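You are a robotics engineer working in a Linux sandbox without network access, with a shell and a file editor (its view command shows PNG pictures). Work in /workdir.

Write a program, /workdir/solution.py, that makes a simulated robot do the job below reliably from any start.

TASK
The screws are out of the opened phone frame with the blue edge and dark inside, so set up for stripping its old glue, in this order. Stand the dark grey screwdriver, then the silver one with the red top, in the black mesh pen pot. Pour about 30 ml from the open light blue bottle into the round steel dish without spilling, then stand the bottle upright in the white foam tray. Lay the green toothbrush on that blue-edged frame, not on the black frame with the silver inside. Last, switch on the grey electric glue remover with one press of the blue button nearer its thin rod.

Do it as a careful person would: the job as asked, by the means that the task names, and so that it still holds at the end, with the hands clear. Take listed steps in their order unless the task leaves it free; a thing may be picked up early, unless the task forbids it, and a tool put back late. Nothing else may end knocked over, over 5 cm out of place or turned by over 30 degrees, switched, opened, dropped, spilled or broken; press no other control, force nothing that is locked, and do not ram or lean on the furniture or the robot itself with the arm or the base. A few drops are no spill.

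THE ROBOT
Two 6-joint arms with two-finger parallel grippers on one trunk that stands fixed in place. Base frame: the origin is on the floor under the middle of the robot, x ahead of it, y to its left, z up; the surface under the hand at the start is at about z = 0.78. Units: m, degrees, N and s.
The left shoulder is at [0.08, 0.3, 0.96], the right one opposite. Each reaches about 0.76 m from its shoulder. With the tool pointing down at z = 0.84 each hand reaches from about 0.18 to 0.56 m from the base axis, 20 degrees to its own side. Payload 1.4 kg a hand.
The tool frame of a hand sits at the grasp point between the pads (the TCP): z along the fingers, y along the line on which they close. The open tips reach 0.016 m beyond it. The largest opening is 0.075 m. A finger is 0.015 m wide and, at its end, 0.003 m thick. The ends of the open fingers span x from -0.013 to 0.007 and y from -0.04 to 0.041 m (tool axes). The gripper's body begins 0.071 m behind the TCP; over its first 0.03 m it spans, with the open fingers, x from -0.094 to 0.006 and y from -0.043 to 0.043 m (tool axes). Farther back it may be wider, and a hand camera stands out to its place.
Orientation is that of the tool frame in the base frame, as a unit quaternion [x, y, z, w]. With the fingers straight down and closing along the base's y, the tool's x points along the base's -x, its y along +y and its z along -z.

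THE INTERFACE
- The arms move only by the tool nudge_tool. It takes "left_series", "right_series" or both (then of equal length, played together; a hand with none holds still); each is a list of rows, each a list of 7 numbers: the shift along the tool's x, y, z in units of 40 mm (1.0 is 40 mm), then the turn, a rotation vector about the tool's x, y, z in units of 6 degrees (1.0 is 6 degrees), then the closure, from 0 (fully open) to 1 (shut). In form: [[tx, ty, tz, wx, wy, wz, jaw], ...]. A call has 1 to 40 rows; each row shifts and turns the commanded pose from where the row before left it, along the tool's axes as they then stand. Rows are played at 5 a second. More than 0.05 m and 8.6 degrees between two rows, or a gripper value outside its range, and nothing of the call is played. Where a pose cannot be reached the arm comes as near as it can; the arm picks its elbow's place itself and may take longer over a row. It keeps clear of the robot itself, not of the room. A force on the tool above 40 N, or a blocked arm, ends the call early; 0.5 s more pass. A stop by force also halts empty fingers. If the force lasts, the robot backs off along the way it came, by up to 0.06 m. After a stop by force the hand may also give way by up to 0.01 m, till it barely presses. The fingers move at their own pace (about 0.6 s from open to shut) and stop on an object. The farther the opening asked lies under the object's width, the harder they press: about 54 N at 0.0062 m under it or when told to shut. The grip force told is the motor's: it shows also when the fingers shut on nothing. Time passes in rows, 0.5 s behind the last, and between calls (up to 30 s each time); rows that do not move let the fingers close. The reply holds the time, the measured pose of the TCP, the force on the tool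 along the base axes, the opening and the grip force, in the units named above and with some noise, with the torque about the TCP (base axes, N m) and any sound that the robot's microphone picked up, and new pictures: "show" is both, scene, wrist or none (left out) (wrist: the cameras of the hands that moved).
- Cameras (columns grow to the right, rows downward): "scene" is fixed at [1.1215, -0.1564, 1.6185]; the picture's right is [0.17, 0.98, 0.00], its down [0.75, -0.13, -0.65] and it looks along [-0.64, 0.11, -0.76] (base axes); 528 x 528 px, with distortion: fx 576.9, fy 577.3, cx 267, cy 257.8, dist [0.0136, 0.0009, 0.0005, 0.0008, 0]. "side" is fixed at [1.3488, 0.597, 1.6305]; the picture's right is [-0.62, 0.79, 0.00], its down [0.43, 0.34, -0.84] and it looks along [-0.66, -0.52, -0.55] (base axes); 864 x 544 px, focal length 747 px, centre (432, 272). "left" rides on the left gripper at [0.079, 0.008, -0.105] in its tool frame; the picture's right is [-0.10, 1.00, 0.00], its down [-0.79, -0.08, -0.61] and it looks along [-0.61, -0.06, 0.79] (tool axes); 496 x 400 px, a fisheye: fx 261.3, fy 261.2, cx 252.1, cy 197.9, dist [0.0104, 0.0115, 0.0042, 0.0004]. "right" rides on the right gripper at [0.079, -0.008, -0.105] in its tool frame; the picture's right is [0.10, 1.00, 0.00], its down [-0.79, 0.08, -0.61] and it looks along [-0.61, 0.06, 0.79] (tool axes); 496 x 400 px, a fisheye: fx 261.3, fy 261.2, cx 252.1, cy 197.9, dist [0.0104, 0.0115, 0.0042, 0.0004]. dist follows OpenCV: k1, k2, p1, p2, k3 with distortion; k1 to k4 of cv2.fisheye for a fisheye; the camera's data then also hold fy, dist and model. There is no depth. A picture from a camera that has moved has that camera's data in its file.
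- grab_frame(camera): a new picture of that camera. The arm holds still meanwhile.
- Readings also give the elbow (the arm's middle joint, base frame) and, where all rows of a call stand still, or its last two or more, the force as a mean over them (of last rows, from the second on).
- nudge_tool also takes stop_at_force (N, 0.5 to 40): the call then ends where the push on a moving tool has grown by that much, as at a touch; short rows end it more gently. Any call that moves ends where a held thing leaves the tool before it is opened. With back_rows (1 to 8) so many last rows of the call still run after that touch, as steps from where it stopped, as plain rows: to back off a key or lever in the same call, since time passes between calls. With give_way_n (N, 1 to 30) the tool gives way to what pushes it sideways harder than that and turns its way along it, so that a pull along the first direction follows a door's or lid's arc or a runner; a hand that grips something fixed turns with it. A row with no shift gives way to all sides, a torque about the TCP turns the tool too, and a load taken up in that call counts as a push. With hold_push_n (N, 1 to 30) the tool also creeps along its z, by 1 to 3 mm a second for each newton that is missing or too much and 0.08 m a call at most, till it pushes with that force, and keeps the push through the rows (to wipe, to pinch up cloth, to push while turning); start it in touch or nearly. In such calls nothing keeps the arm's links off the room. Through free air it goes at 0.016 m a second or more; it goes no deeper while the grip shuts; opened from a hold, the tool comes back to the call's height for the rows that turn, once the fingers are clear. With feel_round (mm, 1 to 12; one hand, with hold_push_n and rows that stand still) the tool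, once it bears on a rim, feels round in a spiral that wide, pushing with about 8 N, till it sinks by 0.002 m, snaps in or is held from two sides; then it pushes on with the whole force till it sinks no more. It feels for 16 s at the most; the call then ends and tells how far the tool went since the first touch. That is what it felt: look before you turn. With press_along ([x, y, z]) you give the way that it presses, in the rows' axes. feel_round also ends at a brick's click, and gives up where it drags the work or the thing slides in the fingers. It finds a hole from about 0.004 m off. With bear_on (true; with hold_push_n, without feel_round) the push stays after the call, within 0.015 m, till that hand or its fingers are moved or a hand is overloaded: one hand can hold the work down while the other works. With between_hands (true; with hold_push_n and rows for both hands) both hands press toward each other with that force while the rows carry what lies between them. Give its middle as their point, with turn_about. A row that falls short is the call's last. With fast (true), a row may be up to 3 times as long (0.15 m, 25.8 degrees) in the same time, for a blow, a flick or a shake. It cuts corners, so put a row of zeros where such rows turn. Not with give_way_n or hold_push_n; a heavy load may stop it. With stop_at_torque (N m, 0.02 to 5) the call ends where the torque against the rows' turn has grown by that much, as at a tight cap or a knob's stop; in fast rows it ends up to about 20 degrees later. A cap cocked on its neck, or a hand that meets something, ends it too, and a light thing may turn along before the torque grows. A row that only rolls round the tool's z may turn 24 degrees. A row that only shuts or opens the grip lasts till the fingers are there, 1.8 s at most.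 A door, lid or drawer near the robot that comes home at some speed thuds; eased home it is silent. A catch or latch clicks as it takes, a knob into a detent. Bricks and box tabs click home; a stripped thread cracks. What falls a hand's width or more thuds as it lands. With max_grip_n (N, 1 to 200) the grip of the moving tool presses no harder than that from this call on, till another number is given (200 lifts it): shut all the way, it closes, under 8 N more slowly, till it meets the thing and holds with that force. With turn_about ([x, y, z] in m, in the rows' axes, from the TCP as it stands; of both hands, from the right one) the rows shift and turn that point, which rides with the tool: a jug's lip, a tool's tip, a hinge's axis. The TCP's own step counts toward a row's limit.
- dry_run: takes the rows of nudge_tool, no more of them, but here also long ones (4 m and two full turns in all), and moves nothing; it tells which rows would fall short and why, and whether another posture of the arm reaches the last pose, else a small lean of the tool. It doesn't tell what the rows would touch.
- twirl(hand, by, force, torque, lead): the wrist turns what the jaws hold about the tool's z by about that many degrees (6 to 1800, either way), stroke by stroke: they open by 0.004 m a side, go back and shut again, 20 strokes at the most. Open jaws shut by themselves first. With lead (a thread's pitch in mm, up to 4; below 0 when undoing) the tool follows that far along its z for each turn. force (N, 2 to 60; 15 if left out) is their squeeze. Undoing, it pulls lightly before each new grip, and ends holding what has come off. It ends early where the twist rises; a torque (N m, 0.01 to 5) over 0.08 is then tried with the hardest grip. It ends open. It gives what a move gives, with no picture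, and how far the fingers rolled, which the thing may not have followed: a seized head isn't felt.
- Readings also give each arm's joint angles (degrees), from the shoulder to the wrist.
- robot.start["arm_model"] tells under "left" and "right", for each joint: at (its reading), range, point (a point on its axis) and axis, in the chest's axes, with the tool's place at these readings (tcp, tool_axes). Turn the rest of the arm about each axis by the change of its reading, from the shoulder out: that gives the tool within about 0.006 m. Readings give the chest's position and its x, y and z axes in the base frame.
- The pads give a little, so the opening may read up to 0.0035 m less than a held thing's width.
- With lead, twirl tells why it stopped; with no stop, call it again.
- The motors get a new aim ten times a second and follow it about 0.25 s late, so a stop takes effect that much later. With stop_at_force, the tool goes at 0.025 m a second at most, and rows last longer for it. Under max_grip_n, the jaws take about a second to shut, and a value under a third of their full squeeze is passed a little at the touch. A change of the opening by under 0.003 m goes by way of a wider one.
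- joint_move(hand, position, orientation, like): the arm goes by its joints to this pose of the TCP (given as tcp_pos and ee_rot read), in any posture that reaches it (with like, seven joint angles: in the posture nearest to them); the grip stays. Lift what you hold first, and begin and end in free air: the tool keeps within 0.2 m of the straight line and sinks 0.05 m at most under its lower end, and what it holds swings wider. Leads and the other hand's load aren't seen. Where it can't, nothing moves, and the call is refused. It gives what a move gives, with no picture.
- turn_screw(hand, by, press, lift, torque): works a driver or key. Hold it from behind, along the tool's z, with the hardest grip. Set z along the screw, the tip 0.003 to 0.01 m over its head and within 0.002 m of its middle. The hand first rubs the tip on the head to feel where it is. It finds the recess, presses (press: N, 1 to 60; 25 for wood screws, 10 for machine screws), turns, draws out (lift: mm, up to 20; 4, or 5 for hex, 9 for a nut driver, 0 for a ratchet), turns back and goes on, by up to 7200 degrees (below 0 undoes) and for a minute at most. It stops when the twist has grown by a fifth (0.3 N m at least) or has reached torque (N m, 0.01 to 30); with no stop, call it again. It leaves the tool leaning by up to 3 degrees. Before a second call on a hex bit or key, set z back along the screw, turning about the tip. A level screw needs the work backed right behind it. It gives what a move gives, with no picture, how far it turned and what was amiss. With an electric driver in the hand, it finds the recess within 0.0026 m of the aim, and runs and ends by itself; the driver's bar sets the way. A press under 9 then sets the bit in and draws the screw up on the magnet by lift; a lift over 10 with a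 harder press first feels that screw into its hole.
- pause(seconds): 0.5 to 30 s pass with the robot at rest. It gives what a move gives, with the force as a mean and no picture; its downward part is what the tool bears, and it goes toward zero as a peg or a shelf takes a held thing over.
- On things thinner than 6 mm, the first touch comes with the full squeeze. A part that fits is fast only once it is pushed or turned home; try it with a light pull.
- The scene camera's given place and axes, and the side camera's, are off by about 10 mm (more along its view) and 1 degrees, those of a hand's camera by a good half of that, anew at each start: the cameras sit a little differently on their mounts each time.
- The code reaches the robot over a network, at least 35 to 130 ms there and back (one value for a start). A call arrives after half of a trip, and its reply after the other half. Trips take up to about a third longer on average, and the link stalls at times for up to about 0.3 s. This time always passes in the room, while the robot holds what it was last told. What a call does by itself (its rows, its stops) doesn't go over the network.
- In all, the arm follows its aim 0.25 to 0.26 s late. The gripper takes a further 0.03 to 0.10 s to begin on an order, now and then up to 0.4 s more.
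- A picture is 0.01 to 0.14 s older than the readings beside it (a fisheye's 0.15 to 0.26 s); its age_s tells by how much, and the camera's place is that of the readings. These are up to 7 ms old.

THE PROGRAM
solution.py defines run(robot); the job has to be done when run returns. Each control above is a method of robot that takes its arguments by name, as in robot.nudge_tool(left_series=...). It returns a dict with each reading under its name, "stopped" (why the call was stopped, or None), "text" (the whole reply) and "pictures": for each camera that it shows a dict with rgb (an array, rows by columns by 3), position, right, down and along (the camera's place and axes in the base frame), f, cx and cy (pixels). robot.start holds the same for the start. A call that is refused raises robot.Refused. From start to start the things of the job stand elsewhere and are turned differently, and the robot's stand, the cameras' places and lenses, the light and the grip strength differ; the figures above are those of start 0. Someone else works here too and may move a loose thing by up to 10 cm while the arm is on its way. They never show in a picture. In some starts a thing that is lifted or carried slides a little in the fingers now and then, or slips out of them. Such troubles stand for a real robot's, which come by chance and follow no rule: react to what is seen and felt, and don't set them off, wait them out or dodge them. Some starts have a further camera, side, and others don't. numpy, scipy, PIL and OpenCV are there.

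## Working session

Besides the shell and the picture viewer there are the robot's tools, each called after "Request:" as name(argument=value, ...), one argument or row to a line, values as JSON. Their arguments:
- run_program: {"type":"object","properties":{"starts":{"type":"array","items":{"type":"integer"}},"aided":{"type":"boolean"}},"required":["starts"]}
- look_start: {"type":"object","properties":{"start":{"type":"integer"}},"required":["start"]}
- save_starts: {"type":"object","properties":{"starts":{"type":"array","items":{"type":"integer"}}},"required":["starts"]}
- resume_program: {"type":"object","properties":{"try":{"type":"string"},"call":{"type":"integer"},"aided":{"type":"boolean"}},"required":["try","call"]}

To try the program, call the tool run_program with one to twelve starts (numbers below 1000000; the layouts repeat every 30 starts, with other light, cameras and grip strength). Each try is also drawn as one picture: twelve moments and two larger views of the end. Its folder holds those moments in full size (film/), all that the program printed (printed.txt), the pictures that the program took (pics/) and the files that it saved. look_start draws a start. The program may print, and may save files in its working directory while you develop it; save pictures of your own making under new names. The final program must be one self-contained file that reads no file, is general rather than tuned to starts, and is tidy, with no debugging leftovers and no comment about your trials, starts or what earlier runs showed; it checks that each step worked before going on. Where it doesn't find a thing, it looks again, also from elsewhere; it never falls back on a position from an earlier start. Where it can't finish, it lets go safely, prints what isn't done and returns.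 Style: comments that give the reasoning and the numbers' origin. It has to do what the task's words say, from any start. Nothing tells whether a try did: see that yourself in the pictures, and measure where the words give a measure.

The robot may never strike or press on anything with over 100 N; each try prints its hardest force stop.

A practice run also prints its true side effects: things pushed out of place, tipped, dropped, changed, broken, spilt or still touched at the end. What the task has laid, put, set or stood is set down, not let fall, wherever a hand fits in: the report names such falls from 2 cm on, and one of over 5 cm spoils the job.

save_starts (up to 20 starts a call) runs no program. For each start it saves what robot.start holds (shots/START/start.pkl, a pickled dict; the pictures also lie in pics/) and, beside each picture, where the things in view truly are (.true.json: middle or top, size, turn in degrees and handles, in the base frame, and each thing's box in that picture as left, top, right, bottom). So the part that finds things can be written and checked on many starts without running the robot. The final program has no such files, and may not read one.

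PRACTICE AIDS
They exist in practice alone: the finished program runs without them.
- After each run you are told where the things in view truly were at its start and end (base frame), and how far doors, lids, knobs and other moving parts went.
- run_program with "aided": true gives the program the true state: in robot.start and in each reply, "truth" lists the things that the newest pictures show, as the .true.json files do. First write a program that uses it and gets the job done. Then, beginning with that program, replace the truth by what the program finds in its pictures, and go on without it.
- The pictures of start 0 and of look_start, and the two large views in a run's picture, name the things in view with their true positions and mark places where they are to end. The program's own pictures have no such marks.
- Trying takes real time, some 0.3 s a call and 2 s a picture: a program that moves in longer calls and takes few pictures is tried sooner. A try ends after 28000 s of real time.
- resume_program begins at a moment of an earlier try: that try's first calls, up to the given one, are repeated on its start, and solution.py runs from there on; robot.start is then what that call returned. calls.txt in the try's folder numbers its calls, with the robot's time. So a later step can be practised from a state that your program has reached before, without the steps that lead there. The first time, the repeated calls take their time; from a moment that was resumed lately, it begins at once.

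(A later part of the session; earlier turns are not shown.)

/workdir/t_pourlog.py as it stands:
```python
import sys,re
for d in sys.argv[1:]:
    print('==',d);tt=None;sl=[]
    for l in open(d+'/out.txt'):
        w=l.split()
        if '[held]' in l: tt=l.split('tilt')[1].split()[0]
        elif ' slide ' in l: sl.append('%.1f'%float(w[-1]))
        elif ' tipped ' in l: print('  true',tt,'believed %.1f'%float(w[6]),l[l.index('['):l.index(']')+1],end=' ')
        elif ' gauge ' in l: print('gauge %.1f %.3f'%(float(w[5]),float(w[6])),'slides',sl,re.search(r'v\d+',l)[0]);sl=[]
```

Request:
run_program(
  starts=[30,31,35,36,41,42,43,44],
  aided=true,
)

```text
start 30: the program ran to its end; ended at 1489 s after 701 calls; force stops 0; side effects: alcohol tipped; spilled 12 ml or g; alcohol was dropped, not set down; something was spilt; picture: runs/028_start30/film.png
truly, at the start (base frame, m): grey precision screwdriver middle [0.395, 0.164, 0.787], turned 125.0 degrees; pen pot middle [0.47, 0.026, 0.829], turned 82.0 degrees; silver precision screwdriver middle [0.486, 0.262, 0.786], turned -148.0 degrees; alcohol bottle middle [0.619, -0.291, 0.841], turned -57.0 degrees; steel screw dish middle [0.64, -0.17, 0.792], turned -90.0 degrees; foam screen tray top [0.72, -0.32, 0.784], turned -90.0 degrees; cleaning toothbrush middle [0.528, 0.168, 0.786], turned -56.0 degrees; blue phone frame middle [0.448, -0.13, 0.786], turned -123.0 degrees; glue remover power button middle [0.454, -0.221, 0.807], slid to -0.0 (shut 0.0, open 0.002); glue remover speed button middle [0.413, -0.223, 0.807], slid to -0.0 (shut 0.0, open 0.002); electric glue remover middle [0.421, -0.223, 0.794], turned 3.0 degrees; black phone frame middle [0.433, -0.394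, 0.784], turned -90.0 degrees; screen glue tube middle [0.517, 0.316, 0.79], turned -138.0 degrees; phone middle [0.445, 0.41, 0.784], turned -82.0 degrees; peeled screen film middle [0.511, -0.313, 0.78], its own corners [[0.436, -0.267, 0.78], [0.428, -0.333, 0.78], [0.588, -0.365, 0.78], [0.591, -0.293, 0.781]], 100% lying open; silver screwdriver swivel top middle [0.544, 0.297, 0.789], turned to -0.0 degrees (shut 0.0, open 360.0)
truly, at the end (base frame, m): grey precision screwdriver middle [0.474, 0.031, 0.829], turned 112.0 degrees; pen pot middle [0.473, 0.024, 0.829], turned 81.0 degrees; silver precision screwdriver middle [0.466, 0.039, 0.839], turned -150.0 degrees; steel screw dish middle [0.64, -0.17, 0.792], turned -90.0 degrees; foam screen tray top [0.72, -0.32, 0.784], turned -90.0 degrees; cleaning toothbrush middle [0.449, -0.129, 0.795], turned -38.0 degrees; blue phone frame middle [0.448, -0.13, 0.786], turned -123.0 degrees; glue remover power button middle [0.454, -0.221, 0.807], slid to -0.0 (shut 0.0, open 0.002); contact cleaner spray button middle [0.446, -0.497, 1.021], slid to -0.0 (shut 0.0, open 0.002); contact cleaner can middle [0.446, -0.497, 0.896], turned 154.0 degrees; glue remover speed button middle [0.413, -0.223, 0.807], slid to -0.0 (shut 0.0, open 0.002); electric glue remover middle [0.421, -0.222, 0.794], turned 3.0 degrees; black phone frame middle [0.433, -0.394, 0.784], turned -90.0 degrees; phone middle [0.445, 0.41, 0.784], turned -82.0 degrees; silver screwdriver swivel top middle [0.497, 0.057, 0.898], turned to -2.9 degrees (shut 0.0, open 360.0); screen glue tube middle [0.515, 0.318, 0.79], turned -139.0 degrees
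truly, parts that move: glue remover power button slides from 0 (shut) to 2 (open) mm: -0 at the start, -0 to 1.5 on the way, -0 at the end; glue remover speed button slides from 0 (shut) to 2 (open) mm: -0 at the start, -0 to -0 on the way, -0 at the end; silver screwdriver swivel top turns from 0 (shut) to 360 (open) degrees: -0 at the start, -2.9 to -0 on the way, -2.9 at the end; glue remover rod turns from 0 (shut) to 360 (open) degrees: 0 at the start, 0 to 27601.5 on the way, 27601.5 at the end; contact cleaner spray button slides from 0 (shut) to 2 (open) mm: -0 at the start, -0 to -0 on the way, -0 at the end; grey screwdriver swivel top turns from 0 (shut) to 360 (open) degrees: -0 at the start, -0.1 to 7.5 on the way, 7.5 at the end; screen heater dial turns from 0 (shut) to 180 (open) degrees: 0 at the start, 0 to 0 on the way, 0 at the end; screen heater switch turns from -9 (shut) to 9 (open) degrees: -9 at the start, -9 to -9 on the way, -9 at the end
Could not pour 30 ml into the steel dish: the light blue bottle cannot get there as it is held.
The dish holds about 29 ml.
Could not stand the bottle in the foam tray: the right arm did not finish its move (held back).
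Could not stand the bottle in the foam tray: the right arm did not finish its move (held back).
Could not stand the bottle in the foam tray: the right arm did not finish its move (held back).
Could not stand the bottle in the foam tray: the right arm did not finish its move (stopped in row 7 (right hand): the held thing left the tool; the commanded pose is now the measured one).
Could not stand the bottle in the foam tray: the light blue bottle is not to be found.
Done: get to know the bench
Done: find the things
Done: stand the dark grey screwdriver in the pen pot
Done: stand the silver screwdriver in the pen pot
Done: pour 30 ml into the steel dish
Not done: stand the bottle in the foam tray
Done: lay the toothbrush on the blue-edged frame
Done: switch on the glue remover

start 31: the program ran to its end; ended at 683 s after 374 calls; force stops 0; side effects: none; picture: runs/028_start31/film.png
truly, at the start (base frame, m): grey precision screwdriver middle [0.395, 0.214, 0.787], turned 125.0 degrees; pen pot middle [0.48, 0.07, 0.829], turned -90.0 degrees; silver precision screwdriver middle [0.486, 0.312, 0.786], turned -148.0 degrees; alcohol bottle middle [0.626, -0.231, 0.841], turned -179.0 degrees; steel screw dish middle [0.611, -0.138, 0.792], turned 6.0 degrees; foam screen tray top [0.72, -0.27, 0.784], turned -90.0 degrees; cleaning toothbrush middle [0.528, 0.218, 0.786], turned -56.0 degrees; blue phone frame middle [0.448, -0.08, 0.786], turned -123.0 degrees; glue remover power button middle [0.454, -0.171, 0.807], slid to -0.0 (shut 0.0, open 0.002); black phone frame middle [0.433, -0.344, 0.784], turned -90.0 degrees; glue remover speed button middle [0.413, -0.173, 0.807], slid to -0.0 (shut 0.0, open 0.002); contact cleaner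 can middle [0.446, -0.447, 0.896], turned 154.0 degrees; electric glue remover middle [0.421, -0.173, 0.794], turned 3.0 degrees; peeled screen film middle [0.511, -0.263, 0.78], its own corners [[0.436, -0.217, 0.78], [0.428, -0.283, 0.78], [0.588, -0.315, 0.78], [0.591, -0.243, 0.781]], 100% lying open; screen glue tube middle [0.517, 0.366, 0.79], turned -138.0 degrees; grey screwdriver swivel top middle [0.429, 0.165, 0.789], turned to -0.0 degrees (shut 0.0, open 360.0)
truly, at the end (base frame, m): grey precision screwdriver middle [0.481, 0.078, 0.829], turned 123.0 degrees; pen pot middle [0.48, 0.07, 0.829], turned -90.0 degrees; silver precision screwdriver middle [0.471, 0.057, 0.839], turned 137.0 degrees; alcohol bottle middle [0.72, -0.244, 0.845], turned 105.0 degrees; steel screw dish middle [0.611, -0.138, 0.792], turned 6.0 degrees; foam screen tray top [0.72, -0.27, 0.784], turned -90.0 degrees; cleaning toothbrush middle [0.446, -0.082, 0.795], turned -28.0 degrees; blue phone frame middle [0.448, -0.08, 0.786], turned -123.0 degrees; glue remover power button middle [0.454, -0.171, 0.807], slid to -0.0 (shut 0.0, open 0.002); contact cleaner spray button middle [0.446, -0.447, 1.021], slid to -0.0 (shut 0.0, open 0.002); contact cleaner can middle [0.446, -0.447, 0.896], turned 154.0 degrees; glue remover speed button middle [0.413, -0.173, 0.807], slid to -0.0 (shut 0.0, open 0.002); black phone frame middle [0.433, -0.344, 0.784], turned -90.0 degrees; electric glue remover middle [0.421, -0.173, 0.794], turned 3.0 degrees; phone middle [0.445, 0.46, 0.784], turned -82.0 degrees; screen glue tube middle [0.515, 0.369, 0.79], turned -140.0 degrees
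truly, parts that move: glue remover power button slides from 0 (shut) to 2 (open) mm: -0 at the start, -0 to 1 on the way, -0 at the end; glue remover speed button slides from 0 (shut) to 2 (open) mm: -0 at the start, -0 to -0 on the way, -0 at the end; grey screwdriver swivel top turns from 0 (shut) to 360 (open) degrees: -0 at the start, -0 to 2 on the way, 2 at the end; glue remover rod turns from 0 (shut) to 360 (open) degrees: 0 at the start, 0 to 27737.2 on the way, 27737.2 at the end; contact cleaner spray button slides from 0 (shut) to 2 (open) mm: -0 at the start, -0 to -0 on the way, -0 at the end; screen heater dial turns from 0 (shut) to 180 (open) degrees: 0 at the start, 0 to 0 on the way, 0 at the end; silver screwdriver swivel top turns from 0 (shut) to 360 (open) degrees: -0 at the start, -2.3 to -0 on the way, -1.4 at the end; tweezers spring leg turns from 0 (shut) to 3 (open) degrees: -0 at the start, -0 to -0 on the way, -0 at the end
Could not pour 30 ml into the steel dish: the light blue bottle is no longer where it was.
The dish holds about 34 ml.
Done: get to know the bench
Done: find the things
Done: stand the dark grey screwdriver in the pen pot
Done: stand the silver screwdriver in the pen pot
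Done: pour 30 ml into the steel dish
Done: stand the bottle in the foam tray
Done: lay the toothbrush on the blue-edged frame
Done: switch on the glue remover

start 35: the program ran to its end; ended at 745 s after 408 calls; force stops 0; side effects: none; picture: runs/028_start35/film.png
truly, at the start (base frame, m): grey precision screwdriver middle [0.395, 0.214, 0.787], turned 125.0 degrees; pen pot middle [0.401, 0.098, 0.829], turned 5.0 degrees; silver precision screwdriver middle [0.486, 0.312, 0.786], turned -148.0 degrees; alcohol bottle middle [0.637, -0.267, 0.841], turned 0.0 degrees; steel screw dish middle [0.61, -0.131, 0.792], turned 82.0 degrees; foam screen tray top [0.72, -0.27, 0.784], turned -90.0 degrees; cleaning toothbrush middle [0.528, 0.218, 0.786], turned -56.0 degrees; blue phone frame middle [0.448, -0.08, 0.786], turned -123.0 degrees; glue remover power button middle [0.454, -0.171, 0.807], slid to -0.0 (shut 0.0, open 0.002); black phone frame middle [0.433, -0.344, 0.784], turned -90.0 degrees; glue remover speed button middle [0.413, -0.173, 0.807], slid to -0.0 (shut 0.0, open 0.002); contact cleaner can middle [0.446, -0.447, 0.896], turned 154.0 degrees; electric glue remover middle [0.421, -0.173, 0.794], turned 3.0 degrees; peeled screen film middle [0.511, -0.263, 0.78], its own corners [[0.436, -0.217, 0.78], [0.428, -0.283, 0.78], [0.588, -0.315, 0.78], [0.591, -0.243, 0.781]], 100% lying open; screen glue tube middle [0.517, 0.366, 0.79], turned -138.0 degrees; grey screwdriver swivel top middle [0.429, 0.165, 0.789], turned to -0.0 degrees (shut 0.0, open 360.0)
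truly, at the end (base frame, m): grey precision screwdriver middle [0.401, 0.088, 0.832], turned 107.0 degrees; pen pot middle [0.401, 0.097, 0.829], turned 5.0 degrees; silver precision screwdriver middle [0.386, 0.091, 0.839], turned 107.0 degrees; alcohol bottle middle [0.725, -0.278, 0.845], turned 4.0 degrees; steel screw dish middle [0.61, -0.131, 0.792], turned 82.0 degrees; foam screen tray top [0.72, -0.27, 0.784], turned -90.0 degrees; cleaning toothbrush middle [0.45, -0.08, 0.795], turned -28.0 degrees; blue phone frame middle [0.448, -0.08, 0.786], turned -123.0 degrees; glue remover power button middle [0.454, -0.171, 0.807], slid to -0.0 (shut 0.0, open 0.002); contact cleaner spray button middle [0.446, -0.447, 1.021], slid to -0.0 (shut 0.0, open 0.002); contact cleaner can middle [0.446, -0.447, 0.896], turned 154.0 degrees; silver screwdriver swivel top middle [0.397, 0.057, 0.898], turned to -3.7 degrees (shut 0.0, open 360.0); grey screwdriver swivel top middle [0.409, 0.063, 0.886], turned to -2.2 degrees (shut 0.0, open 360.0); glue remover speed button middle [0.413, -0.173, 0.807], slid to -0.0 (shut 0.0, open 0.002); black phone frame middle [0.433, -0.344, 0.784], turned -90.0 degrees; electric glue remover middle [0.421, -0.173, 0.794], turned 3.0 degrees
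truly, parts that move: glue remover power button slides from 0 (shut) to 2 (open) mm: -0 at the start, -0 to 1.5 on the way, -0 at the end; glue remover speed button slides from 0 (shut) to 2 (open) mm: -0 at the start, -0 to -0 on the way, -0 at the end; grey screwdriver swivel top turns from 0 (shut) to 360 (open) degrees: -0 at the start, -4 to 1.5 on the way, -2.2 at the end; glue remover rod turns from 0 (shut) to 360 (open) degrees: 0 at the start, 0 to 27069.5 on the way, 27069.5 at the end; contact cleaner spray button slides from 0 (shut) to 2 (open) mm: -0 at the start, -0 to -0 on the way, -0 at the end; tweezers spring leg turns from 0 (shut) to 3 (open) degrees: -0 at the start, -0 to -0 on the way, -0 at the end; silver screwdriver swivel top turns from 0 (shut) to 360 (open) degrees: -0 at the start, -3.9 to -0 on the way, -3.7 at the end; screen heater dial turns from 0 (shut) to 180 (open) degrees: 0 at the start, 0 to 0 on the way, 0 at the end
Could not stand the dark grey screwdriver in the pen pot: the left arm did not finish its move (stopped in row 1 (left hand): the held thing left the tool; the commanded pose is now the measured one).
The dish holds about 29 ml.
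Done: get to know the bench
Done: find the things
Done: stand the dark grey screwdriver in the pen pot
Done: stand the silver screwdriver in the pen pot
Done: pour 30 ml into the steel dish
Done: stand the bottle in the foam tray
Done: lay the toothbrush on the blue-edged frame
Done: switch on the glue remover

start 36: the program ran to its end; ended at 1151 s after 560 calls; force stops 0; side effects: none; picture: runs/028_start36/film.png
truly, at the start (base frame, m): grey precision screwdriver middle [0.395, 0.164, 0.787], turned 125.0 degrees; pen pot middle [0.461, 0.011, 0.829], turned 180.0 degrees; silver precision screwdriver middle [0.486, 0.262, 0.786], turned -148.0 degrees; alcohol bottle middle [0.636, -0.313, 0.841], turned 82.0 degrees; steel screw dish middle [0.64, -0.17, 0.792], turned -90.0 degrees; foam screen tray top [0.72, -0.32, 0.784], turned -90.0 degrees; cleaning toothbrush middle [0.528, 0.168, 0.786], turned -56.0 degrees; blue phone frame middle [0.448, -0.13, 0.786], turned -123.0 degrees; glue remover power button middle [0.454, -0.221, 0.807], slid to -0.0 (shut 0.0, open 0.002); glue remover speed button middle [0.413, -0.223, 0.807], slid to -0.0 (shut 0.0, open 0.002); electric glue remover middle [0.421, -0.223, 0.794], turned 3.0 degrees; black phone frame middle [0.433, -0.394, 0.784], turned -90.0 degrees; screen glue tube middle [0.517, 0.316, 0.79], turned -138.0 degrees; peeled screen film middle [0.511, -0.313, 0.78], its own corners [[0.436, -0.267, 0.78], [0.428, -0.333, 0.78], [0.588, -0.365, 0.78], [0.591, -0.293, 0.781]], 100% lying open; phone middle [0.445, 0.41, 0.784], turned -82.0 degrees; silver screwdriver swivel top middle [0.544, 0.297, 0.789], turned to -0.0 degrees (shut 0.0, open 360.0)
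truly, at the end (base frame, m): grey precision screwdriver middle [0.464, 0.019, 0.83], turned 116.0 degrees; pen pot middle [0.461, 0.01, 0.829], turned -180.0 degrees; silver precision screwdriver middle [0.452, 0.002, 0.838], turned 125.0 degrees; alcohol bottle middle [0.718, -0.293, 0.845], turned 135.0 degrees; steel screw dish middle [0.64, -0.17, 0.792], turned -90.0 degrees; foam screen tray top [0.72, -0.32, 0.784], turned -90.0 degrees; cleaning toothbrush middle [0.448, -0.134, 0.795], turned -27.0 degrees; blue phone frame middle [0.448, -0.13, 0.786], turned -123.0 degrees; glue remover power button middle [0.454, -0.221, 0.807], slid to -0.0 (shut 0.0, open 0.002); contact cleaner spray button middle [0.446, -0.497, 1.021], slid to -0.0 (shut 0.0, open 0.002); contact cleaner can middle [0.446, -0.497, 0.896], turned 154.0 degrees; glue remover speed button middle [0.413, -0.223, 0.807], slid to -0.0 (shut 0.0, open 0.002); electric glue remover middle [0.421, -0.222, 0.794], turned 3.0 degrees; black phone frame middle [0.433, -0.394, 0.784], turned -90.0 degrees; phone middle [0.445, 0.41, 0.784], turned -82.0 degrees; screen glue tube middle [0.515, 0.318, 0.79], turned -139.0 degrees
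truly, parts that move: glue remover power button slides from 0 (shut) to 2 (open) mm: -0 at the start, -0 to 1.1 on the way, -0 at the end; glue remover speed button slides from 0 (shut) to 2 (open) mm: -0 at the start, -0 to -0 on the way, -0 at the end; silver screwdriver swivel top turns from 0 (shut) to 360 (open) degrees: -0 at the start, -0.6 to 0.2 on the way, 0.2 at the end; glue remover rod turns from 0 (shut) to 360 (open) degrees: 0 at the start, 0 to 24330.8 on the way, 24330.8 at the end; contact cleaner spray button slides from 0 (shut) to 2 (open) mm: -0 at the start, -0 to -0 on the way, -0 at the end; grey screwdriver swivel top turns from 0 (shut) to 360 (open) degrees: -0 at the start, -0 to 1.4 on the way, 1.3 at the end; screen heater dial turns from 0 (shut) to 180 (open) degrees: 0 at the start, 0 to 0 on the way, 0 at the end; screen heater switch turns from -9 (shut) to 9 (open) degrees: -9 at the start, -9 to -9 on the way, -9 at the end
The dish holds about 29 ml.
Done: get to know the bench
Done: find the things
Done: stand the dark grey screwdriver in the pen pot
Done: stand the silver screwdriver in the pen pot
Done: pour 30 ml into the steel dish
Done: stand the bottle in the foam tray
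Done: lay the toothbrush on the blue-edged frame
Done: switch on the glue remover

start 41: the program ran to its end; ended at 584 s after 312 calls; force stops 0; side effects: none; picture: runs/028_start41/film.png
truly, at the start (base frame, m): grey precision screwdriver middle [0.395, 0.214, 0.787], turned 125.0 degrees; pen pot middle [0.455, 0.062, 0.829], turned 14.0 degrees; silver precision screwdriver middle [0.486, 0.312, 0.786], turned -148.0 degrees; alcohol bottle middle [0.619, -0.258, 0.841], turned 30.0 degrees; steel screw dish middle [0.64, -0.12, 0.792], turned -90.0 degrees; foam screen tray top [0.72, -0.27, 0.784], turned -90.0 degrees; cleaning toothbrush middle [0.528, 0.218, 0.786], turned -56.0 degrees; blue phone frame middle [0.448, -0.08, 0.786], turned -123.0 degrees; glue remover power button middle [0.454, -0.171, 0.807], slid to -0.0 (shut 0.0, open 0.002); black phone frame middle [0.433, -0.344, 0.784], turned -90.0 degrees; glue remover speed button middle [0.413, -0.173, 0.807], slid to -0.0 (shut 0.0, open 0.002); contact cleaner can middle [0.446, -0.447, 0.896], turned 154.0 degrees; electric glue remover middle [0.421, -0.173, 0.794], turned 3.0 degrees; peeled screen film middle [0.511, -0.263, 0.78], its own corners [[0.436, -0.217, 0.78], [0.428, -0.283, 0.78], [0.588, -0.315, 0.78], [0.591, -0.243, 0.781]], 100% lying open; grey screwdriver swivel top middle [0.429, 0.165, 0.789], turned to -0.0 degrees (shut 0.0, open 360.0); screen glue tube middle [0.517, 0.366, 0.79], turned -138.0 degrees
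truly, at the end (base frame, m): grey precision screwdriver middle [0.459, 0.067, 0.829], turned 120.0 degrees; pen pot middle [0.458, 0.059, 0.829], turned 13.0 degrees; silver precision screwdriver middle [0.449, 0.049, 0.838], turned 128.0 degrees; alcohol bottle middle [0.717, -0.246, 0.845], turned 36.0 degrees; steel screw dish middle [0.64, -0.12, 0.792], turned -90.0 degrees; foam screen tray top [0.72, -0.27, 0.784], turned -90.0 degrees; cleaning toothbrush middle [0.446, -0.081, 0.795], turned -28.0 degrees; blue phone frame middle [0.448, -0.08, 0.786], turned -123.0 degrees; glue remover power button middle [0.454, -0.171, 0.807], slid to -0.0 (shut 0.0, open 0.002); contact cleaner spray button middle [0.446, -0.447, 1.021], slid to -0.0 (shut 0.0, open 0.002); contact cleaner can middle [0.446, -0.447, 0.896], turned 154.0 degrees; glue remover speed button middle [0.413, -0.173, 0.807], slid to -0.0 (shut 0.0, open 0.002); electric glue remover middle [0.421, -0.172, 0.794], turned 3.0 degrees; black phone frame middle [0.433, -0.344, 0.784], turned -90.0 degrees; peeled screen film middle [0.511, -0.263, 0.78], its own corners [[0.436, -0.217, 0.78], [0.428, -0.283, 0.78], [0.588, -0.315, 0.78], [0.591, -0.243, 0.781]], 100% lying open; phone middle [0.445, 0.46, 0.784], turned -82.0 degrees
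truly, parts that move: glue remover power button slides from 0 (shut) to 2 (open) mm: -0 at the start, -0 to 1.1 on the way, -0 at the end; glue remover speed button slides from 0 (shut) to 2 (open) mm: -0 at the start, -0 to -0 on the way, -0 at the end; grey screwdriver swivel top turns from 0 (shut) to 360 (open) degrees: -0 at the start, -1.3 to -0 on the way, -1.1 at the end; glue remover rod turns from 0 (shut) to 360 (open) degrees: 0 at the start, 0 to 21759.9 on the way, 21759.9 at the end; contact cleaner spray button slides from 0 (shut) to 2 (open) mm: -0 at the start, -0 to -0 on the way, -0 at the end; silver screwdriver swivel top turns from 0 (shut) to 360 (open) degrees: -0 at the start, -8 to -0 on the way, -8 at the end; screen heater dial turns from 0 (shut) to 180 (open) degrees: 0 at the start, 0 to 0 on the way, 0 at the end; tweezers spring leg turns from 0 (shut) to 3 (open) degrees: -0 at the start, -0 to -0 on the way, -0 at the end
The dish holds about 32 ml.
Done: get to know the bench
Done: find the things
Done: stand the dark grey screwdriver in the pen pot
Done: stand the silver screwdriver in the pen pot
Done: pour 30 ml into the steel dish
Done: stand the bottle in the foam tray
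Done: lay the toothbrush on the blue-edged frame
Done: switch on the glue remover

start 42: the program ran to its end; ended at 620 s after 324 calls; force stops 0; side effects: none; picture: runs/028_start42/film.png
truly, at the start (base frame, m): grey precision screwdriver middle [0.395, 0.264, 0.787], turned 125.0 degrees; pen pot middle [0.402, 0.152, 0.829], turned 20.0 degrees; silver precision screwdriver middle [0.486, 0.362, 0.786], turned -148.0 degrees; alcohol bottle middle [0.637, -0.219, 0.841], turned -11.0 degrees; steel screw dish middle [0.64, -0.07, 0.792], turned -90.0 degrees; foam screen tray top [0.72, -0.22, 0.784], turned -90.0 degrees; cleaning toothbrush middle [0.528, 0.268, 0.786], turned -56.0 degrees; blue phone frame middle [0.448, -0.03, 0.786], turned -123.0 degrees; glue remover power button middle [0.454, -0.121, 0.807], slid to -0.0 (shut 0.0, open 0.002); grey screwdriver swivel top middle [0.429, 0.215, 0.789], turned to -0.0 degrees (shut 0.0, open 360.0); black phone frame middle [0.433, -0.294, 0.784], turned -90.0 degrees; contact cleaner can middle [0.446, -0.397, 0.896], turned 154.0 degrees; screen glue tube middle [0.517, 0.416, 0.79], turned -138.0 degrees; silver screwdriver swivel top middle [0.544, 0.397, 0.789], turned to -0.0 degrees (shut 0.0, open 360.0); vibration motor middle [0.575, 0.274, 0.782], turned -90.0 degrees; contact cleaner spray button middle [0.446, -0.397, 1.021], slid to -0.0 (shut 0.0, open 0.002)
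truly, at the end (base frame, m): grey precision screwdriver middle [0.397, 0.15, 0.829], turned -160.0 degrees; pen pot middle [0.403, 0.153, 0.829], turned 20.0 degrees; silver precision screwdriver middle [0.411, 0.139, 0.838], turned -157.0 degrees; alcohol bottle middle [0.72, -0.194, 0.845], turned 5.0 degrees; steel screw dish middle [0.64, -0.07, 0.792], turned -90.0 degrees; foam screen tray top [0.72, -0.22, 0.784], turned -90.0 degrees; cleaning toothbrush middle [0.449, -0.033, 0.795], turned -28.0 degrees; blue phone frame middle [0.448, -0.03, 0.786], turned -123.0 degrees; glue remover power button middle [0.454, -0.121, 0.807], slid to -0.0 (shut 0.0, open 0.002); contact cleaner spray button middle [0.446, -0.397, 1.021], slid to -0.0 (shut 0.0, open 0.002); contact cleaner can middle [0.446, -0.397, 0.896], turned 154.0 degrees; silver screwdriver swivel top middle [0.444, 0.154, 0.896], turned to 0.3 degrees (shut 0.0, open 360.0); grey screwdriver swivel top middle [0.427, 0.162, 0.878], turned to -1.3 degrees (shut 0.0, open 360.0); black phone frame middle [0.433, -0.294, 0.784], turned -90.0 degrees; glue remover speed button middle [0.413, -0.123, 0.807], slid to -0.0 (shut 0.0, open 0.002); electric glue remover middle [0.421, -0.122, 0.794], turned 3.0 degrees
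truly, parts that move: glue remover power button slides from 0 (shut) to 2 (open) mm: -0 at the start, -0 to 1.5 on the way, -0 at the end; grey screwdriver swivel top turns from 0 (shut) to 360 (open) degrees: -0 at the start, -1.3 to 2.3 on the way, -1.3 at the end; silver screwdriver swivel top turns from 0 (shut) to 360 (open) degrees: -0 at the start, -0 to 0.3 on the way, 0.3 at the end; contact cleaner spray button slides from 0 (shut) to 2 (open) mm: -0 at the start, -0 to -0 on the way, -0 at the end; glue remover speed button slides from 0 (shut) to 2 (open) mm: -0 at the start, -0 to -0 on the way, -0 at the end; screen heater dial turns from 0 (shut) to 180 (open) degrees: 0 at the start, 0 to 0 on the way, 0 at the end; screen heater switch turns from -9 (shut) to 9 (open) degrees: -9 at the start, -9 to -9 on the way, -9 at the end; glue remover rod turns from 0 (shut) to 360 (open) degrees: 0 at the start, 0 to 28294.2 on the way, 28294.2 at the end
The dish holds about 29 ml.
Done: get to know the bench
Done: find the things
Done: stand the dark grey screwdriver in the pen pot
Done: stand the silver screwdriver in the pen pot
Done: pour 30 ml into the steel dish
Done: stand the bottle in the foam tray
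Done: lay the toothbrush on the blue-edged frame
Done: switch on the glue remover

start 43: the program ran to its end; ended at 721 s after 357 calls; force stops 0; side effects: none; picture: runs/028_start43/film.png
truly, at the start (base frame, m): grey precision screwdriver middle [0.345, 0.264, 0.787], turned 125.0 degrees; pen pot middle [0.34, 0.123, 0.829], turned -142.0 degrees; silver precision screwdriver middle [0.436, 0.362, 0.786], turned -148.0 degrees; alcohol bottle middle [0.585, -0.217, 0.841], turned -161.0 degrees; steel screw dish middle [0.59, -0.07, 0.792], turned -90.0 degrees; foam screen tray top [0.67, -0.22, 0.784], turned -90.0 degrees; cleaning toothbrush middle [0.478, 0.268, 0.786], turned -56.0 degrees; blue phone frame middle [0.398, -0.03, 0.786], turned -123.0 degrees; glue remover power button middle [0.404, -0.121, 0.807], slid to -0.0 (shut 0.0, open 0.002); alcohol bottle cap middle [0.53, -0.27, 0.788], turned -90.0 degrees; grey screwdriver swivel top middle [0.379, 0.215, 0.789], turned to -0.0 degrees (shut 0.0, open 360.0); peeled screen film middle [0.461, -0.213, 0.78], its own corners [[0.386, -0.167, 0.78], [0.378, -0.233, 0.78], [0.538, -0.265, 0.78], [0.541, -0.193, 0.781]], 100% lying open; opening pick middle [0.593, -0.269, 0.78], turned 60.0 degrees; opening pick middle [0.602, -0.309, 0.78], turned -70.0 degrees; contact cleaner can middle [0.396, -0.397, 0.896], turned 154.0 degrees; black phone frame middle [0.383, -0.294, 0.784], turned -90.0 degrees
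truly, at the end (base frame, m): grey precision screwdriver middle [0.338, 0.124, 0.83], turned 101.0 degrees; pen pot middle [0.34, 0.122, 0.829], turned -142.0 degrees; silver precision screwdriver middle [0.35, 0.125, 0.843], turned 59.0 degrees; alcohol bottle middle [0.669, -0.201, 0.845], turned -152.0 degrees; steel screw dish middle [0.59, -0.07, 0.792], turned -90.0 degrees; foam screen tray top [0.67, -0.22, 0.784], turned -90.0 degrees; cleaning toothbrush middle [0.398, -0.03, 0.795], turned -29.0 degrees; blue phone frame middle [0.398, -0.03, 0.786], turned -123.0 degrees; glue remover power button middle [0.404, -0.121, 0.807], slid to -0.0 (shut 0.0, open 0.002); contact cleaner spray button middle [0.396, -0.397, 1.021], slid to -0.0 (shut 0.0, open 0.002); contact cleaner can middle [0.396, -0.397, 0.896], turned 154.0 degrees; silver screwdriver swivel top middle [0.336, 0.101, 0.905], turned to -4.6 degrees (shut 0.0, open 360.0); grey screwdriver swivel top middle [0.343, 0.094, 0.882], turned to -0.8 degrees (shut 0.0, open 360.0); black phone frame middle [0.383, -0.294, 0.784], turned -90.0 degrees; glue remover speed button middle [0.363, -0.123, 0.807], slid to -0.0 (shut 0.0, open 0.002); electric glue remover middle [0.371, -0.122, 0.794], turned 3.0 degrees
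truly, parts that move: glue remover power button slides from 0 (shut) to 2 (open) mm: -0 at the start, -0 to 1.1 on the way, -0 at the end; grey screwdriver swivel top turns from 0 (shut) to 360 (open) degrees: -0 at the start, -0.8 to 0.6 on the way, -0.8 at the end; contact cleaner spray button slides from 0 (shut) to 2 (open) mm: -0 at the start, -0 to -0 on the way, -0 at the end; glue remover speed button slides from 0 (shut) to 2 (open) mm: -0 at the start, -0 to -0 on the way, -0 at the end; glue remover rod turns from 0 (shut) to 360 (open) degrees: 0 at the start, 0 to 25898.3 on the way, 25898.3 at the end; silver screwdriver swivel top turns from 0 (shut) to 360 (open) degrees: -0 at the start, -4.6 to -0 on the way, -4.6 at the end; screen heater dial turns from 0 (shut) to 180 (open) degrees: 0 at the start, 0 to 0 on the way, 0 at the end; tweezers spring leg turns from 0 (shut) to 3 (open) degrees: -0 at the start, -0 to -0 on the way, -0 at the end
The dish holds about 30 ml.
Done: get to know the bench
Done: find the things
Done: stand the dark grey screwdriver in the pen pot
Done: stand the silver screwdriver in the pen pot
Done: pour 30 ml into the steel dish
Done: stand the bottle in the foam tray
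Done: lay the toothbrush on the blue-edged frame
Done: switch on the glue remover

start 44: the program ran to its end; ended at 983 s after 520 calls; force stops 0; side effects: none; picture: runs/028_start44/film.png
truly, at the start (base frame, m): grey precision screwdriver middle [0.395, 0.164, 0.787], turned 125.0 degrees; pen pot middle [0.462, 0.027, 0.829], turned 85.0 degrees; silver precision screwdriver middle [0.486, 0.262, 0.786], turned -148.0 degrees; alcohol bottle middle [0.624, -0.321, 0.841], turned -12.0 degrees; steel screw dish middle [0.608, -0.178, 0.792], turned -86.0 degrees; foam screen tray top [0.72, -0.32, 0.784], turned -90.0 degrees; cleaning toothbrush middle [0.528, 0.168, 0.786], turned -56.0 degrees; blue phone frame middle [0.448, -0.13, 0.786], turned -123.0 degrees; glue remover power button middle [0.454, -0.221, 0.807], slid to -0.0 (shut 0.0, open 0.002); glue remover speed button middle [0.413, -0.223, 0.807], slid to -0.0 (shut 0.0, open 0.002); electric glue remover middle [0.421, -0.223, 0.794], turned 3.0 degrees; black phone frame middle [0.433, -0.394, 0.784], turned -90.0 degrees; screen glue tube middle [0.517, 0.316, 0.79], turned -138.0 degrees; phone middle [0.445, 0.41, 0.784], turned -82.0 degrees; peeled screen film middle [0.511, -0.313, 0.78], its own corners [[0.436, -0.267, 0.78], [0.428, -0.333, 0.78], [0.588, -0.365, 0.78], [0.591, -0.293, 0.781]], 100% lying open; silver screwdriver swivel top middle [0.544, 0.297, 0.789], turned to -0.0 degrees (shut 0.0, open 360.0)
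truly, at the end (base frame, m): grey precision screwdriver middle [0.467, 0.018, 0.832], turned 114.0 degrees; pen pot middle [0.462, 0.027, 0.829], turned 85.0 degrees; silver precision screwdriver middle [0.462, 0.034, 0.837], turned -174.0 degrees; alcohol bottle middle [0.723, -0.295, 0.845], turned 17.0 degrees; steel screw dish middle [0.608, -0.178, 0.792], turned -86.0 degrees; foam screen tray top [0.72, -0.32, 0.784], turned -90.0 degrees; cleaning toothbrush middle [0.45, -0.131, 0.795], turned -37.0 degrees; blue phone frame middle [0.448, -0.13, 0.786], turned -123.0 degrees; glue remover power button middle [0.454, -0.221, 0.807], slid to -0.0 (shut 0.0, open 0.002); contact cleaner spray button middle [0.446, -0.497, 1.021], slid to -0.0 (shut 0.0, open 0.002); glue remover speed button middle [0.413, -0.223, 0.807], slid to -0.0 (shut 0.0, open 0.002); contact cleaner can middle [0.446, -0.497, 0.896], turned 154.0 degrees; electric glue remover middle [0.421, -0.223, 0.794], turned 3.0 degrees; black phone frame middle [0.433, -0.394, 0.784], turned -90.0 degrees; phone middle [0.445, 0.41, 0.784], turned -82.0 degrees; screen glue tube middle [0.515, 0.319, 0.79], turned -140.0 degrees
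truly, parts that move: glue remover power button slides from 0 (shut) to 2 (open) mm: -0 at the start, -0 to 1.4 on the way, -0 at the end; glue remover speed button slides from 0 (shut) to 2 (open) mm: -0 at the start, -0 to -0 on the way, -0 at the end; silver screwdriver swivel top turns from 0 (shut) to 360 (open) degrees: -0 at the start, -4.3 to -0 on the way, -4.3 at the end; glue remover rod turns from 0 (shut) to 360 (open) degrees: 0 at the start, 0 to 25505.5 on the way, 25505.5 at the end; contact cleaner spray button slides from 0 (shut) to 2 (open) mm: -0 at the start, -0 to -0 on the way, -0 at the end; grey screwdriver swivel top turns from 0 (shut) to 360 (open) degrees: -0 at the start, -6.2 to 4.7 on the way, 4.7 at the end; screen heater dial turns from 0 (shut) to 180 (open) degrees: 0 at the start, 0 to 0 on the way, 0 at the end; screen heater switch turns from -9 (shut) to 9 (open) degrees: -9 at the start, -9 to -9 on the way, -9 at the end
The dish holds about 28 ml.
Could not stand the bottle in the foam tray: the light blue bottle cannot get there as it is held.
Could not lay the toothbrush on the blue-edged frame: the left arm did not finish its move (held back).
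Done: get to know the bench
Done: find the things
Done: stand the dark grey screwdriver in the pen pot
Done: stand the silver screwdriver in the pen pot
Done: pour 30 ml into the steel dish
Done: stand the bottle in the foam tray
Done: lay the toothbrush on the blue-edged frame
Done: switch on the glue remover
```

```bash
cd /workdir; python3 t_pourlog.py runs/028_start{30,36,44,31} | cut -c1-150; awk '/checkpoint 5/{p=1} p' runs/028_start30/out.txt | cut -c1-160 | head -70
```

```text
== runs/028_start30
gauge 0.0 1.000 slides ['-0.8', '-1.1'] v046
  true 81 believed 83.0 [-0.003  0.01   0.087] gauge 4.1 0.998 slides ['-1.9', '-4.0'] v056
  true 84 believed 82.9 [-0.003  0.011  0.085] gauge 3.7 1.000 slides ['3.0', '0.3'] v066
  true 83 believed 86.2 [-0.004  0.011  0.08 ] gauge 4.1 0.997 slides ['-2.0', '-0.3'] v076
  true 86 believed 89.6 [-0.003  0.011  0.077] gauge 9.5 0.990 slides ['-1.4', '0.1'] v086
  true 84 believed 88.3 [-0.003  0.011  0.078] gauge 9.9 0.989 slides ['-5.8', '-0.6', '-1.5'] v099
  true 84 believed 86.2 [-0.001  0.011  0.082] gauge 9.5 0.991 slides ['-6.3', '-1.2', '-0.5'] v112
  true 88 believed 89.6 [ 0.004 -0.008  0.084] gauge 17.5 0.958 slides ['-0.9', '-0.6'] v120
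  true 90 believed 92.1 [-0.001  0.011  0.077] gauge 26.7 0.979 slides ['0.2', '-3.7'] v130
gauge 29.5 0.973 slides ['-5.2', '0.5', '-1.3', '-9.5'] v147
== runs/028_start36
gauge 0.0 1.000 slides ['-0.8', '0.3'] v046
  true 83 believed 83.4 [-0.003  0.01   0.094] gauge 0.3 1.000 slides ['0.6', '-3.8'] v056
  true 84 believed 86.7 [-0.002  0.009  0.095] gauge 0.3 0.999 slides ['-2.0', '-3.3'] v066
  true 87 believed 90.1 [-0.003  0.008  0.092] gauge 10.8 0.978 slides ['-2.1', '-3.5'] v076
  true 89 believed 93.6 [-0.001  0.009  0.095] gauge 23.9 0.971 slides ['-3.4', '-4.6'] v086
  true 88 believed 90.9 [-0.001  0.009  0.096] gauge 22.0 0.971 slides ['-1.8', '-2.1'] v096
  true 81 believed 85.2 [-0.     0.009  0.095] gauge 23.4 0.975 slides ['-3.7', '-4.8', '-0.4', '-0.2'] v112
  true 86 believed 87.2 [-0.     0.01   0.096] gauge 22.5 0.971 slides ['-0.3', '-0.5'] v122
  true 88 believed 89.9 [0.    0.01  0.095] gauge 22.5 0.970 slides ['-0.9', '-0.7'] v132
  true 89 believed 92.4 [-0.002  0.01   0.095] gauge 23.4 0.976 slides ['-2.9', '-2.8'] v142
  true 90 believed 94.1 [-0.001  0.011  0.095] gauge 28.5 0.981 slides ['-1.7', '0.0'] v152
== runs/028_start44
gauge 0.0 1.000 slides ['-0.7', '4.6'] v055
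  true 82 believed 82.9 [-0.004  0.01   0.083] gauge 0.0 0.999 slides ['4.5', '-9.9', '-1.8', '-1.8'] v067
  true 83 believed 86.4 [-0.002  0.01   0.083] gauge 4.5 0.999 slides ['-1.7', '-2.1'] v075
  true 87 believed 89.8 [-0.001  0.009  0.085] gauge 17.5 0.974 slides ['-1.8', '-1.0'] v083
  true 84 believed 87.8 [-0.001  0.01   0.086] gauge 15.2 0.970 slides ['-5.0', '0.0', '-2.0'] v092
  true 85 believed 86.3 [0.001 0.009 0.1  ] gauge 17.0 0.965 slides ['-5.1', '0.1', '1.0'] v101
  true 88 believed 89.1 [ 0.005 -0.008  0.093] gauge 23.9 0.979 slides ['-0.5', '0.9'] v109
  true 89 believed 90.4 [ 0.006 -0.008  0.077] gauge 28.1 0.988 slides ['-1.3', '0.2'] v117
== runs/028_start31
gauge 0.0 1.000 slides ['1.6', '2.0'] v051
  true 82 believed 83.1 [ 0.005 -0.009  0.088] gauge 1.8 1.000 slides ['-0.6', '-0.0'] v059
  true 85 believed 86.6 [ 0.004 -0.009  0.087] gauge 9.9 0.998 slides ['-0.9', '-1.4'] v067
  true 89 believed 90.0 [ 0.004 -0.009  0.088] gauge 27.1 0.969 slides ['-0.9', '-1.2', '-1.2'] v079
  true 89 believed 90.7 [ 0.005 -0.008  0.089] gauge 27.1 0.981 slides ['-0.8', '-0.4'] v087
  true 91 believed 92.0 [ 0.003 -0.007  0.089] gauge 34.3 0.977 slides ['-0.8', '-0.4'] v095
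== checkpoint 5 call 447 rss 425
 447  181 2367 way light blue bottle right 0.8215 [-0.025  1.833]
   [held] 448 err [17. -0. 19.] tilt 3 0.7 w 0.0348
   [held] 450 err [18.  0. 20.] tilt 3 0.5 w 0.0348
 450  181 2382 hold light blue bottle 0.0348 <v148 right> (59.6 -0.0 38.8 |130)
 450  182 2382 slide 0.3886 (0.6 0.0 -0.9 |0) -12.6899
 452  182 2386 there? white foam tray 0.9227 0.0014 <v149 right> <v150 scene> <v151 side>
   [held] 453 err [16. -2. 20.] tilt 1 1.7 w 0.0348
 455  182 2394 SETBACK the right arm did not finish its move (held back)
   [held] 457 err [20. -2. 22.] tilt 23 21.0 w 0.0348
 459  183 2410 way light blue bottle right 1.3206 [712.814]
 462  183 2432 near pen pot 0.2502 0.6832 0.1743
   [held] 463 err [22. -1. 27.] tilt 20 21.4 w 0.0346
   [held] 465 err [22. -1. 26.] tilt 20 21.4 w 0.0346
   [held] 467 err [22. -1. 26.] tilt 20 21.4 w 0.0346
 467  187 2471 locate pen pot 0.8871 (472.7 36.0 780.0 |0) <v152 left> <v153 left>
   [held] 469 err [23.  3. 29.] tilt 2 3.2 w 0.0344
   [held] 470 err [23.  3. 29.] tilt 4 0.2 w 0.0344
   [held] 471 err [23.  3. 29.] tilt 4 0.2 w 0.0344
 471  187 2499 hold light blue bottle 0.0344 <v154 right> (59.6 -0.0 38.8 |130)
 471  187 2499 slide 0.4232 (1.0 0.0 -0.9 |0) -15.1420
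 473  187 2504 SETBACK the right arm did not finish its move (held back)
   [held] 475 err [21. -2. 29.] tilt 16 20.9 w 0.0344
 477  188 2527 way light blue bottle right 1.4561 [2817.942]
   [held] 478 err [23.  2. 29.] tilt 2 1.4 w 0.0344
 480  188 2546 near pen pot 0.2353 0.6862 0.1756
   [held] 481 err [22. -1. 29.] tilt 16 20.9 w 0.0344
   [held] 483 err [22. -1. 29.] tilt 16 21.0 w 0.0344
   [held] 485 err [21. -1. 29.] tilt 16 21.1 w 0.0344
 485  193 2589 locate pen pot 0.8967 (472.0 35.0 780.0 |0) <v155 left> <v156 left>
   [held] 487 err [23.  2. 30.] tilt 2 2.3 w 0.0344
   [held] 488 err [23.  1. 30.] tilt 3 0.6 w 0.0344
   [held] 489 err [24.  1. 30.] tilt 3 0.6 w 0.0344
 489  193 2625 hold light blue bottle 0.0344 <v157 right> (59.6 -0.0 38.8 |130)
 489  193 2626 slide 0.4184 (0.9 0.0 -0.2 |0) -13.2581
 491  193 2633 SETBACK the right arm did not finish its move (held back)
   [held] 493 err [21. -0. 30.] tilt 17 21.1 w 0.0344
 495  194 2655 way light blue bottle right 1.4463 [2797.119]
   [held] 496 err [771.  85. 772.] tilt 90 16.9 w 0.0
   [call 496] stopped in row 7 (right hand): the held thing left the tool; the commanded pose is now the measured one {'heard': 'thud, thud'}
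 497  194 2678 SETBACK the right arm did not finish its move (stopped in row 7 (right hand): the held thing left the tool; the commanded pose is now the measure
 502  196 2713 locate white foam tray 0.9857 (728.0 -297.9 780.0 |-88) <v158 right> <v159 right>
 506  200 2739 locate light blue bottle 0.7085 (385.2 -97.9 780.0 |0) <v160 right> <v161 right>
 508  201 2746 moved? light blue bottle 0.6455 (408.0 -114.4 780.0 |0)
 512  204 2769 locate light blue bottle 0.7210 (398.9 -110.8 780.0 |0) <v162 right> <v163 right>
 514  205 2777 moved? light blue bottle 0.7389 (428.1 -125.6 780.0 |0)
 519  208 2806 locate light blue bottle 0.7138 (476.3 -110.0 780.0 |0) <v164 right> <v165 left>
 521  209 2814 moved? light blue bottle 0.6487 (399.8 -71.3 780.0 |0)
 524  210 2826 guess light blue bottle 0.7519 (630.6 645.3 780.0 |0)
 528  213 2854 locate light blue bottle 0.7053 (563.1 823.5 780.0 |0) <v166 left> <v167 left>
 530  214 2863 moved? light blue bottle 0.6876 (530.7 455.2 780.0 |0)
 534  217 2889 locate light blue bottle 0.6504 (559.9 429.9 780.0 |0) <v168 left> <v169 left>
 536  218 2897 moved? light blue bottle 0.6420 (578.7 455.5 780.0 |0)
 540  221 2914 locate light blue bottle 0.6808 (752.2 373.5 780.0 |0) <v170 left> <v171 left>
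 542  223 2920 moved? light blue bottle 0.7086 (774.6 352.1 780.0 |0)
 542  223 2920 guess light blue bottle 0.7260 (636.0 631.0 780.0 |0)
 546  225 2937 locate light blue bottle 0.6771 (557.6 818.7 780.0 |0) <v172 left> <v173 left>
 548  226 2944 moved? light blue bottle 0.6679 (570.4 813.3 780.0 |0)
 552  228 2968 locate light blue bottle 0.6533 (534.3 612.9 780.0 |0) <v174 left> <v175 left>
 554  229 2976 moved? light blue bottle 0.6666 (638.7 594.3 780.0 |0)
 558  232 2999 locate light blue bottle 0.7176 (550.4 424.3 780.0 |0) <v176 left> <v177 left>
 560  233 3006 moved? light blue bottle 0.6876 (557.4 416.1 780.0 |0)
 576  255 3117 guess light blue bottle 0.7470 (628.6 648.7 780.0 |0)
 580  259 3145 locate light blue bottle 0.6969 (554.2 822.7 780.0 |0) <v178 left> <v179 left>
 582  261 3155 moved? light blue bottle 0.6558 (546.0 816.6 780.0 |0)
 586  265 3179 locate light blue bottle 0.6730 (383.6 807.8 780.0 |0) <v180 left> <v181 left>
 588  266 3187 moved? light blue bottle 0.7584 (628.6 647.8 780.0 |0)
 592  270 3218 locate light blue bottle 0.6486 (555.3 448.1 780.0 |0) <v182 left> <v183 left>
 594  271 3227 moved? light blue bottle 0.6769 (567.8 807.3 780.0 |0)
 594  271 3227 guess light blue bottle 0.7206 (634.6 636.0 780.0 |0)
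```

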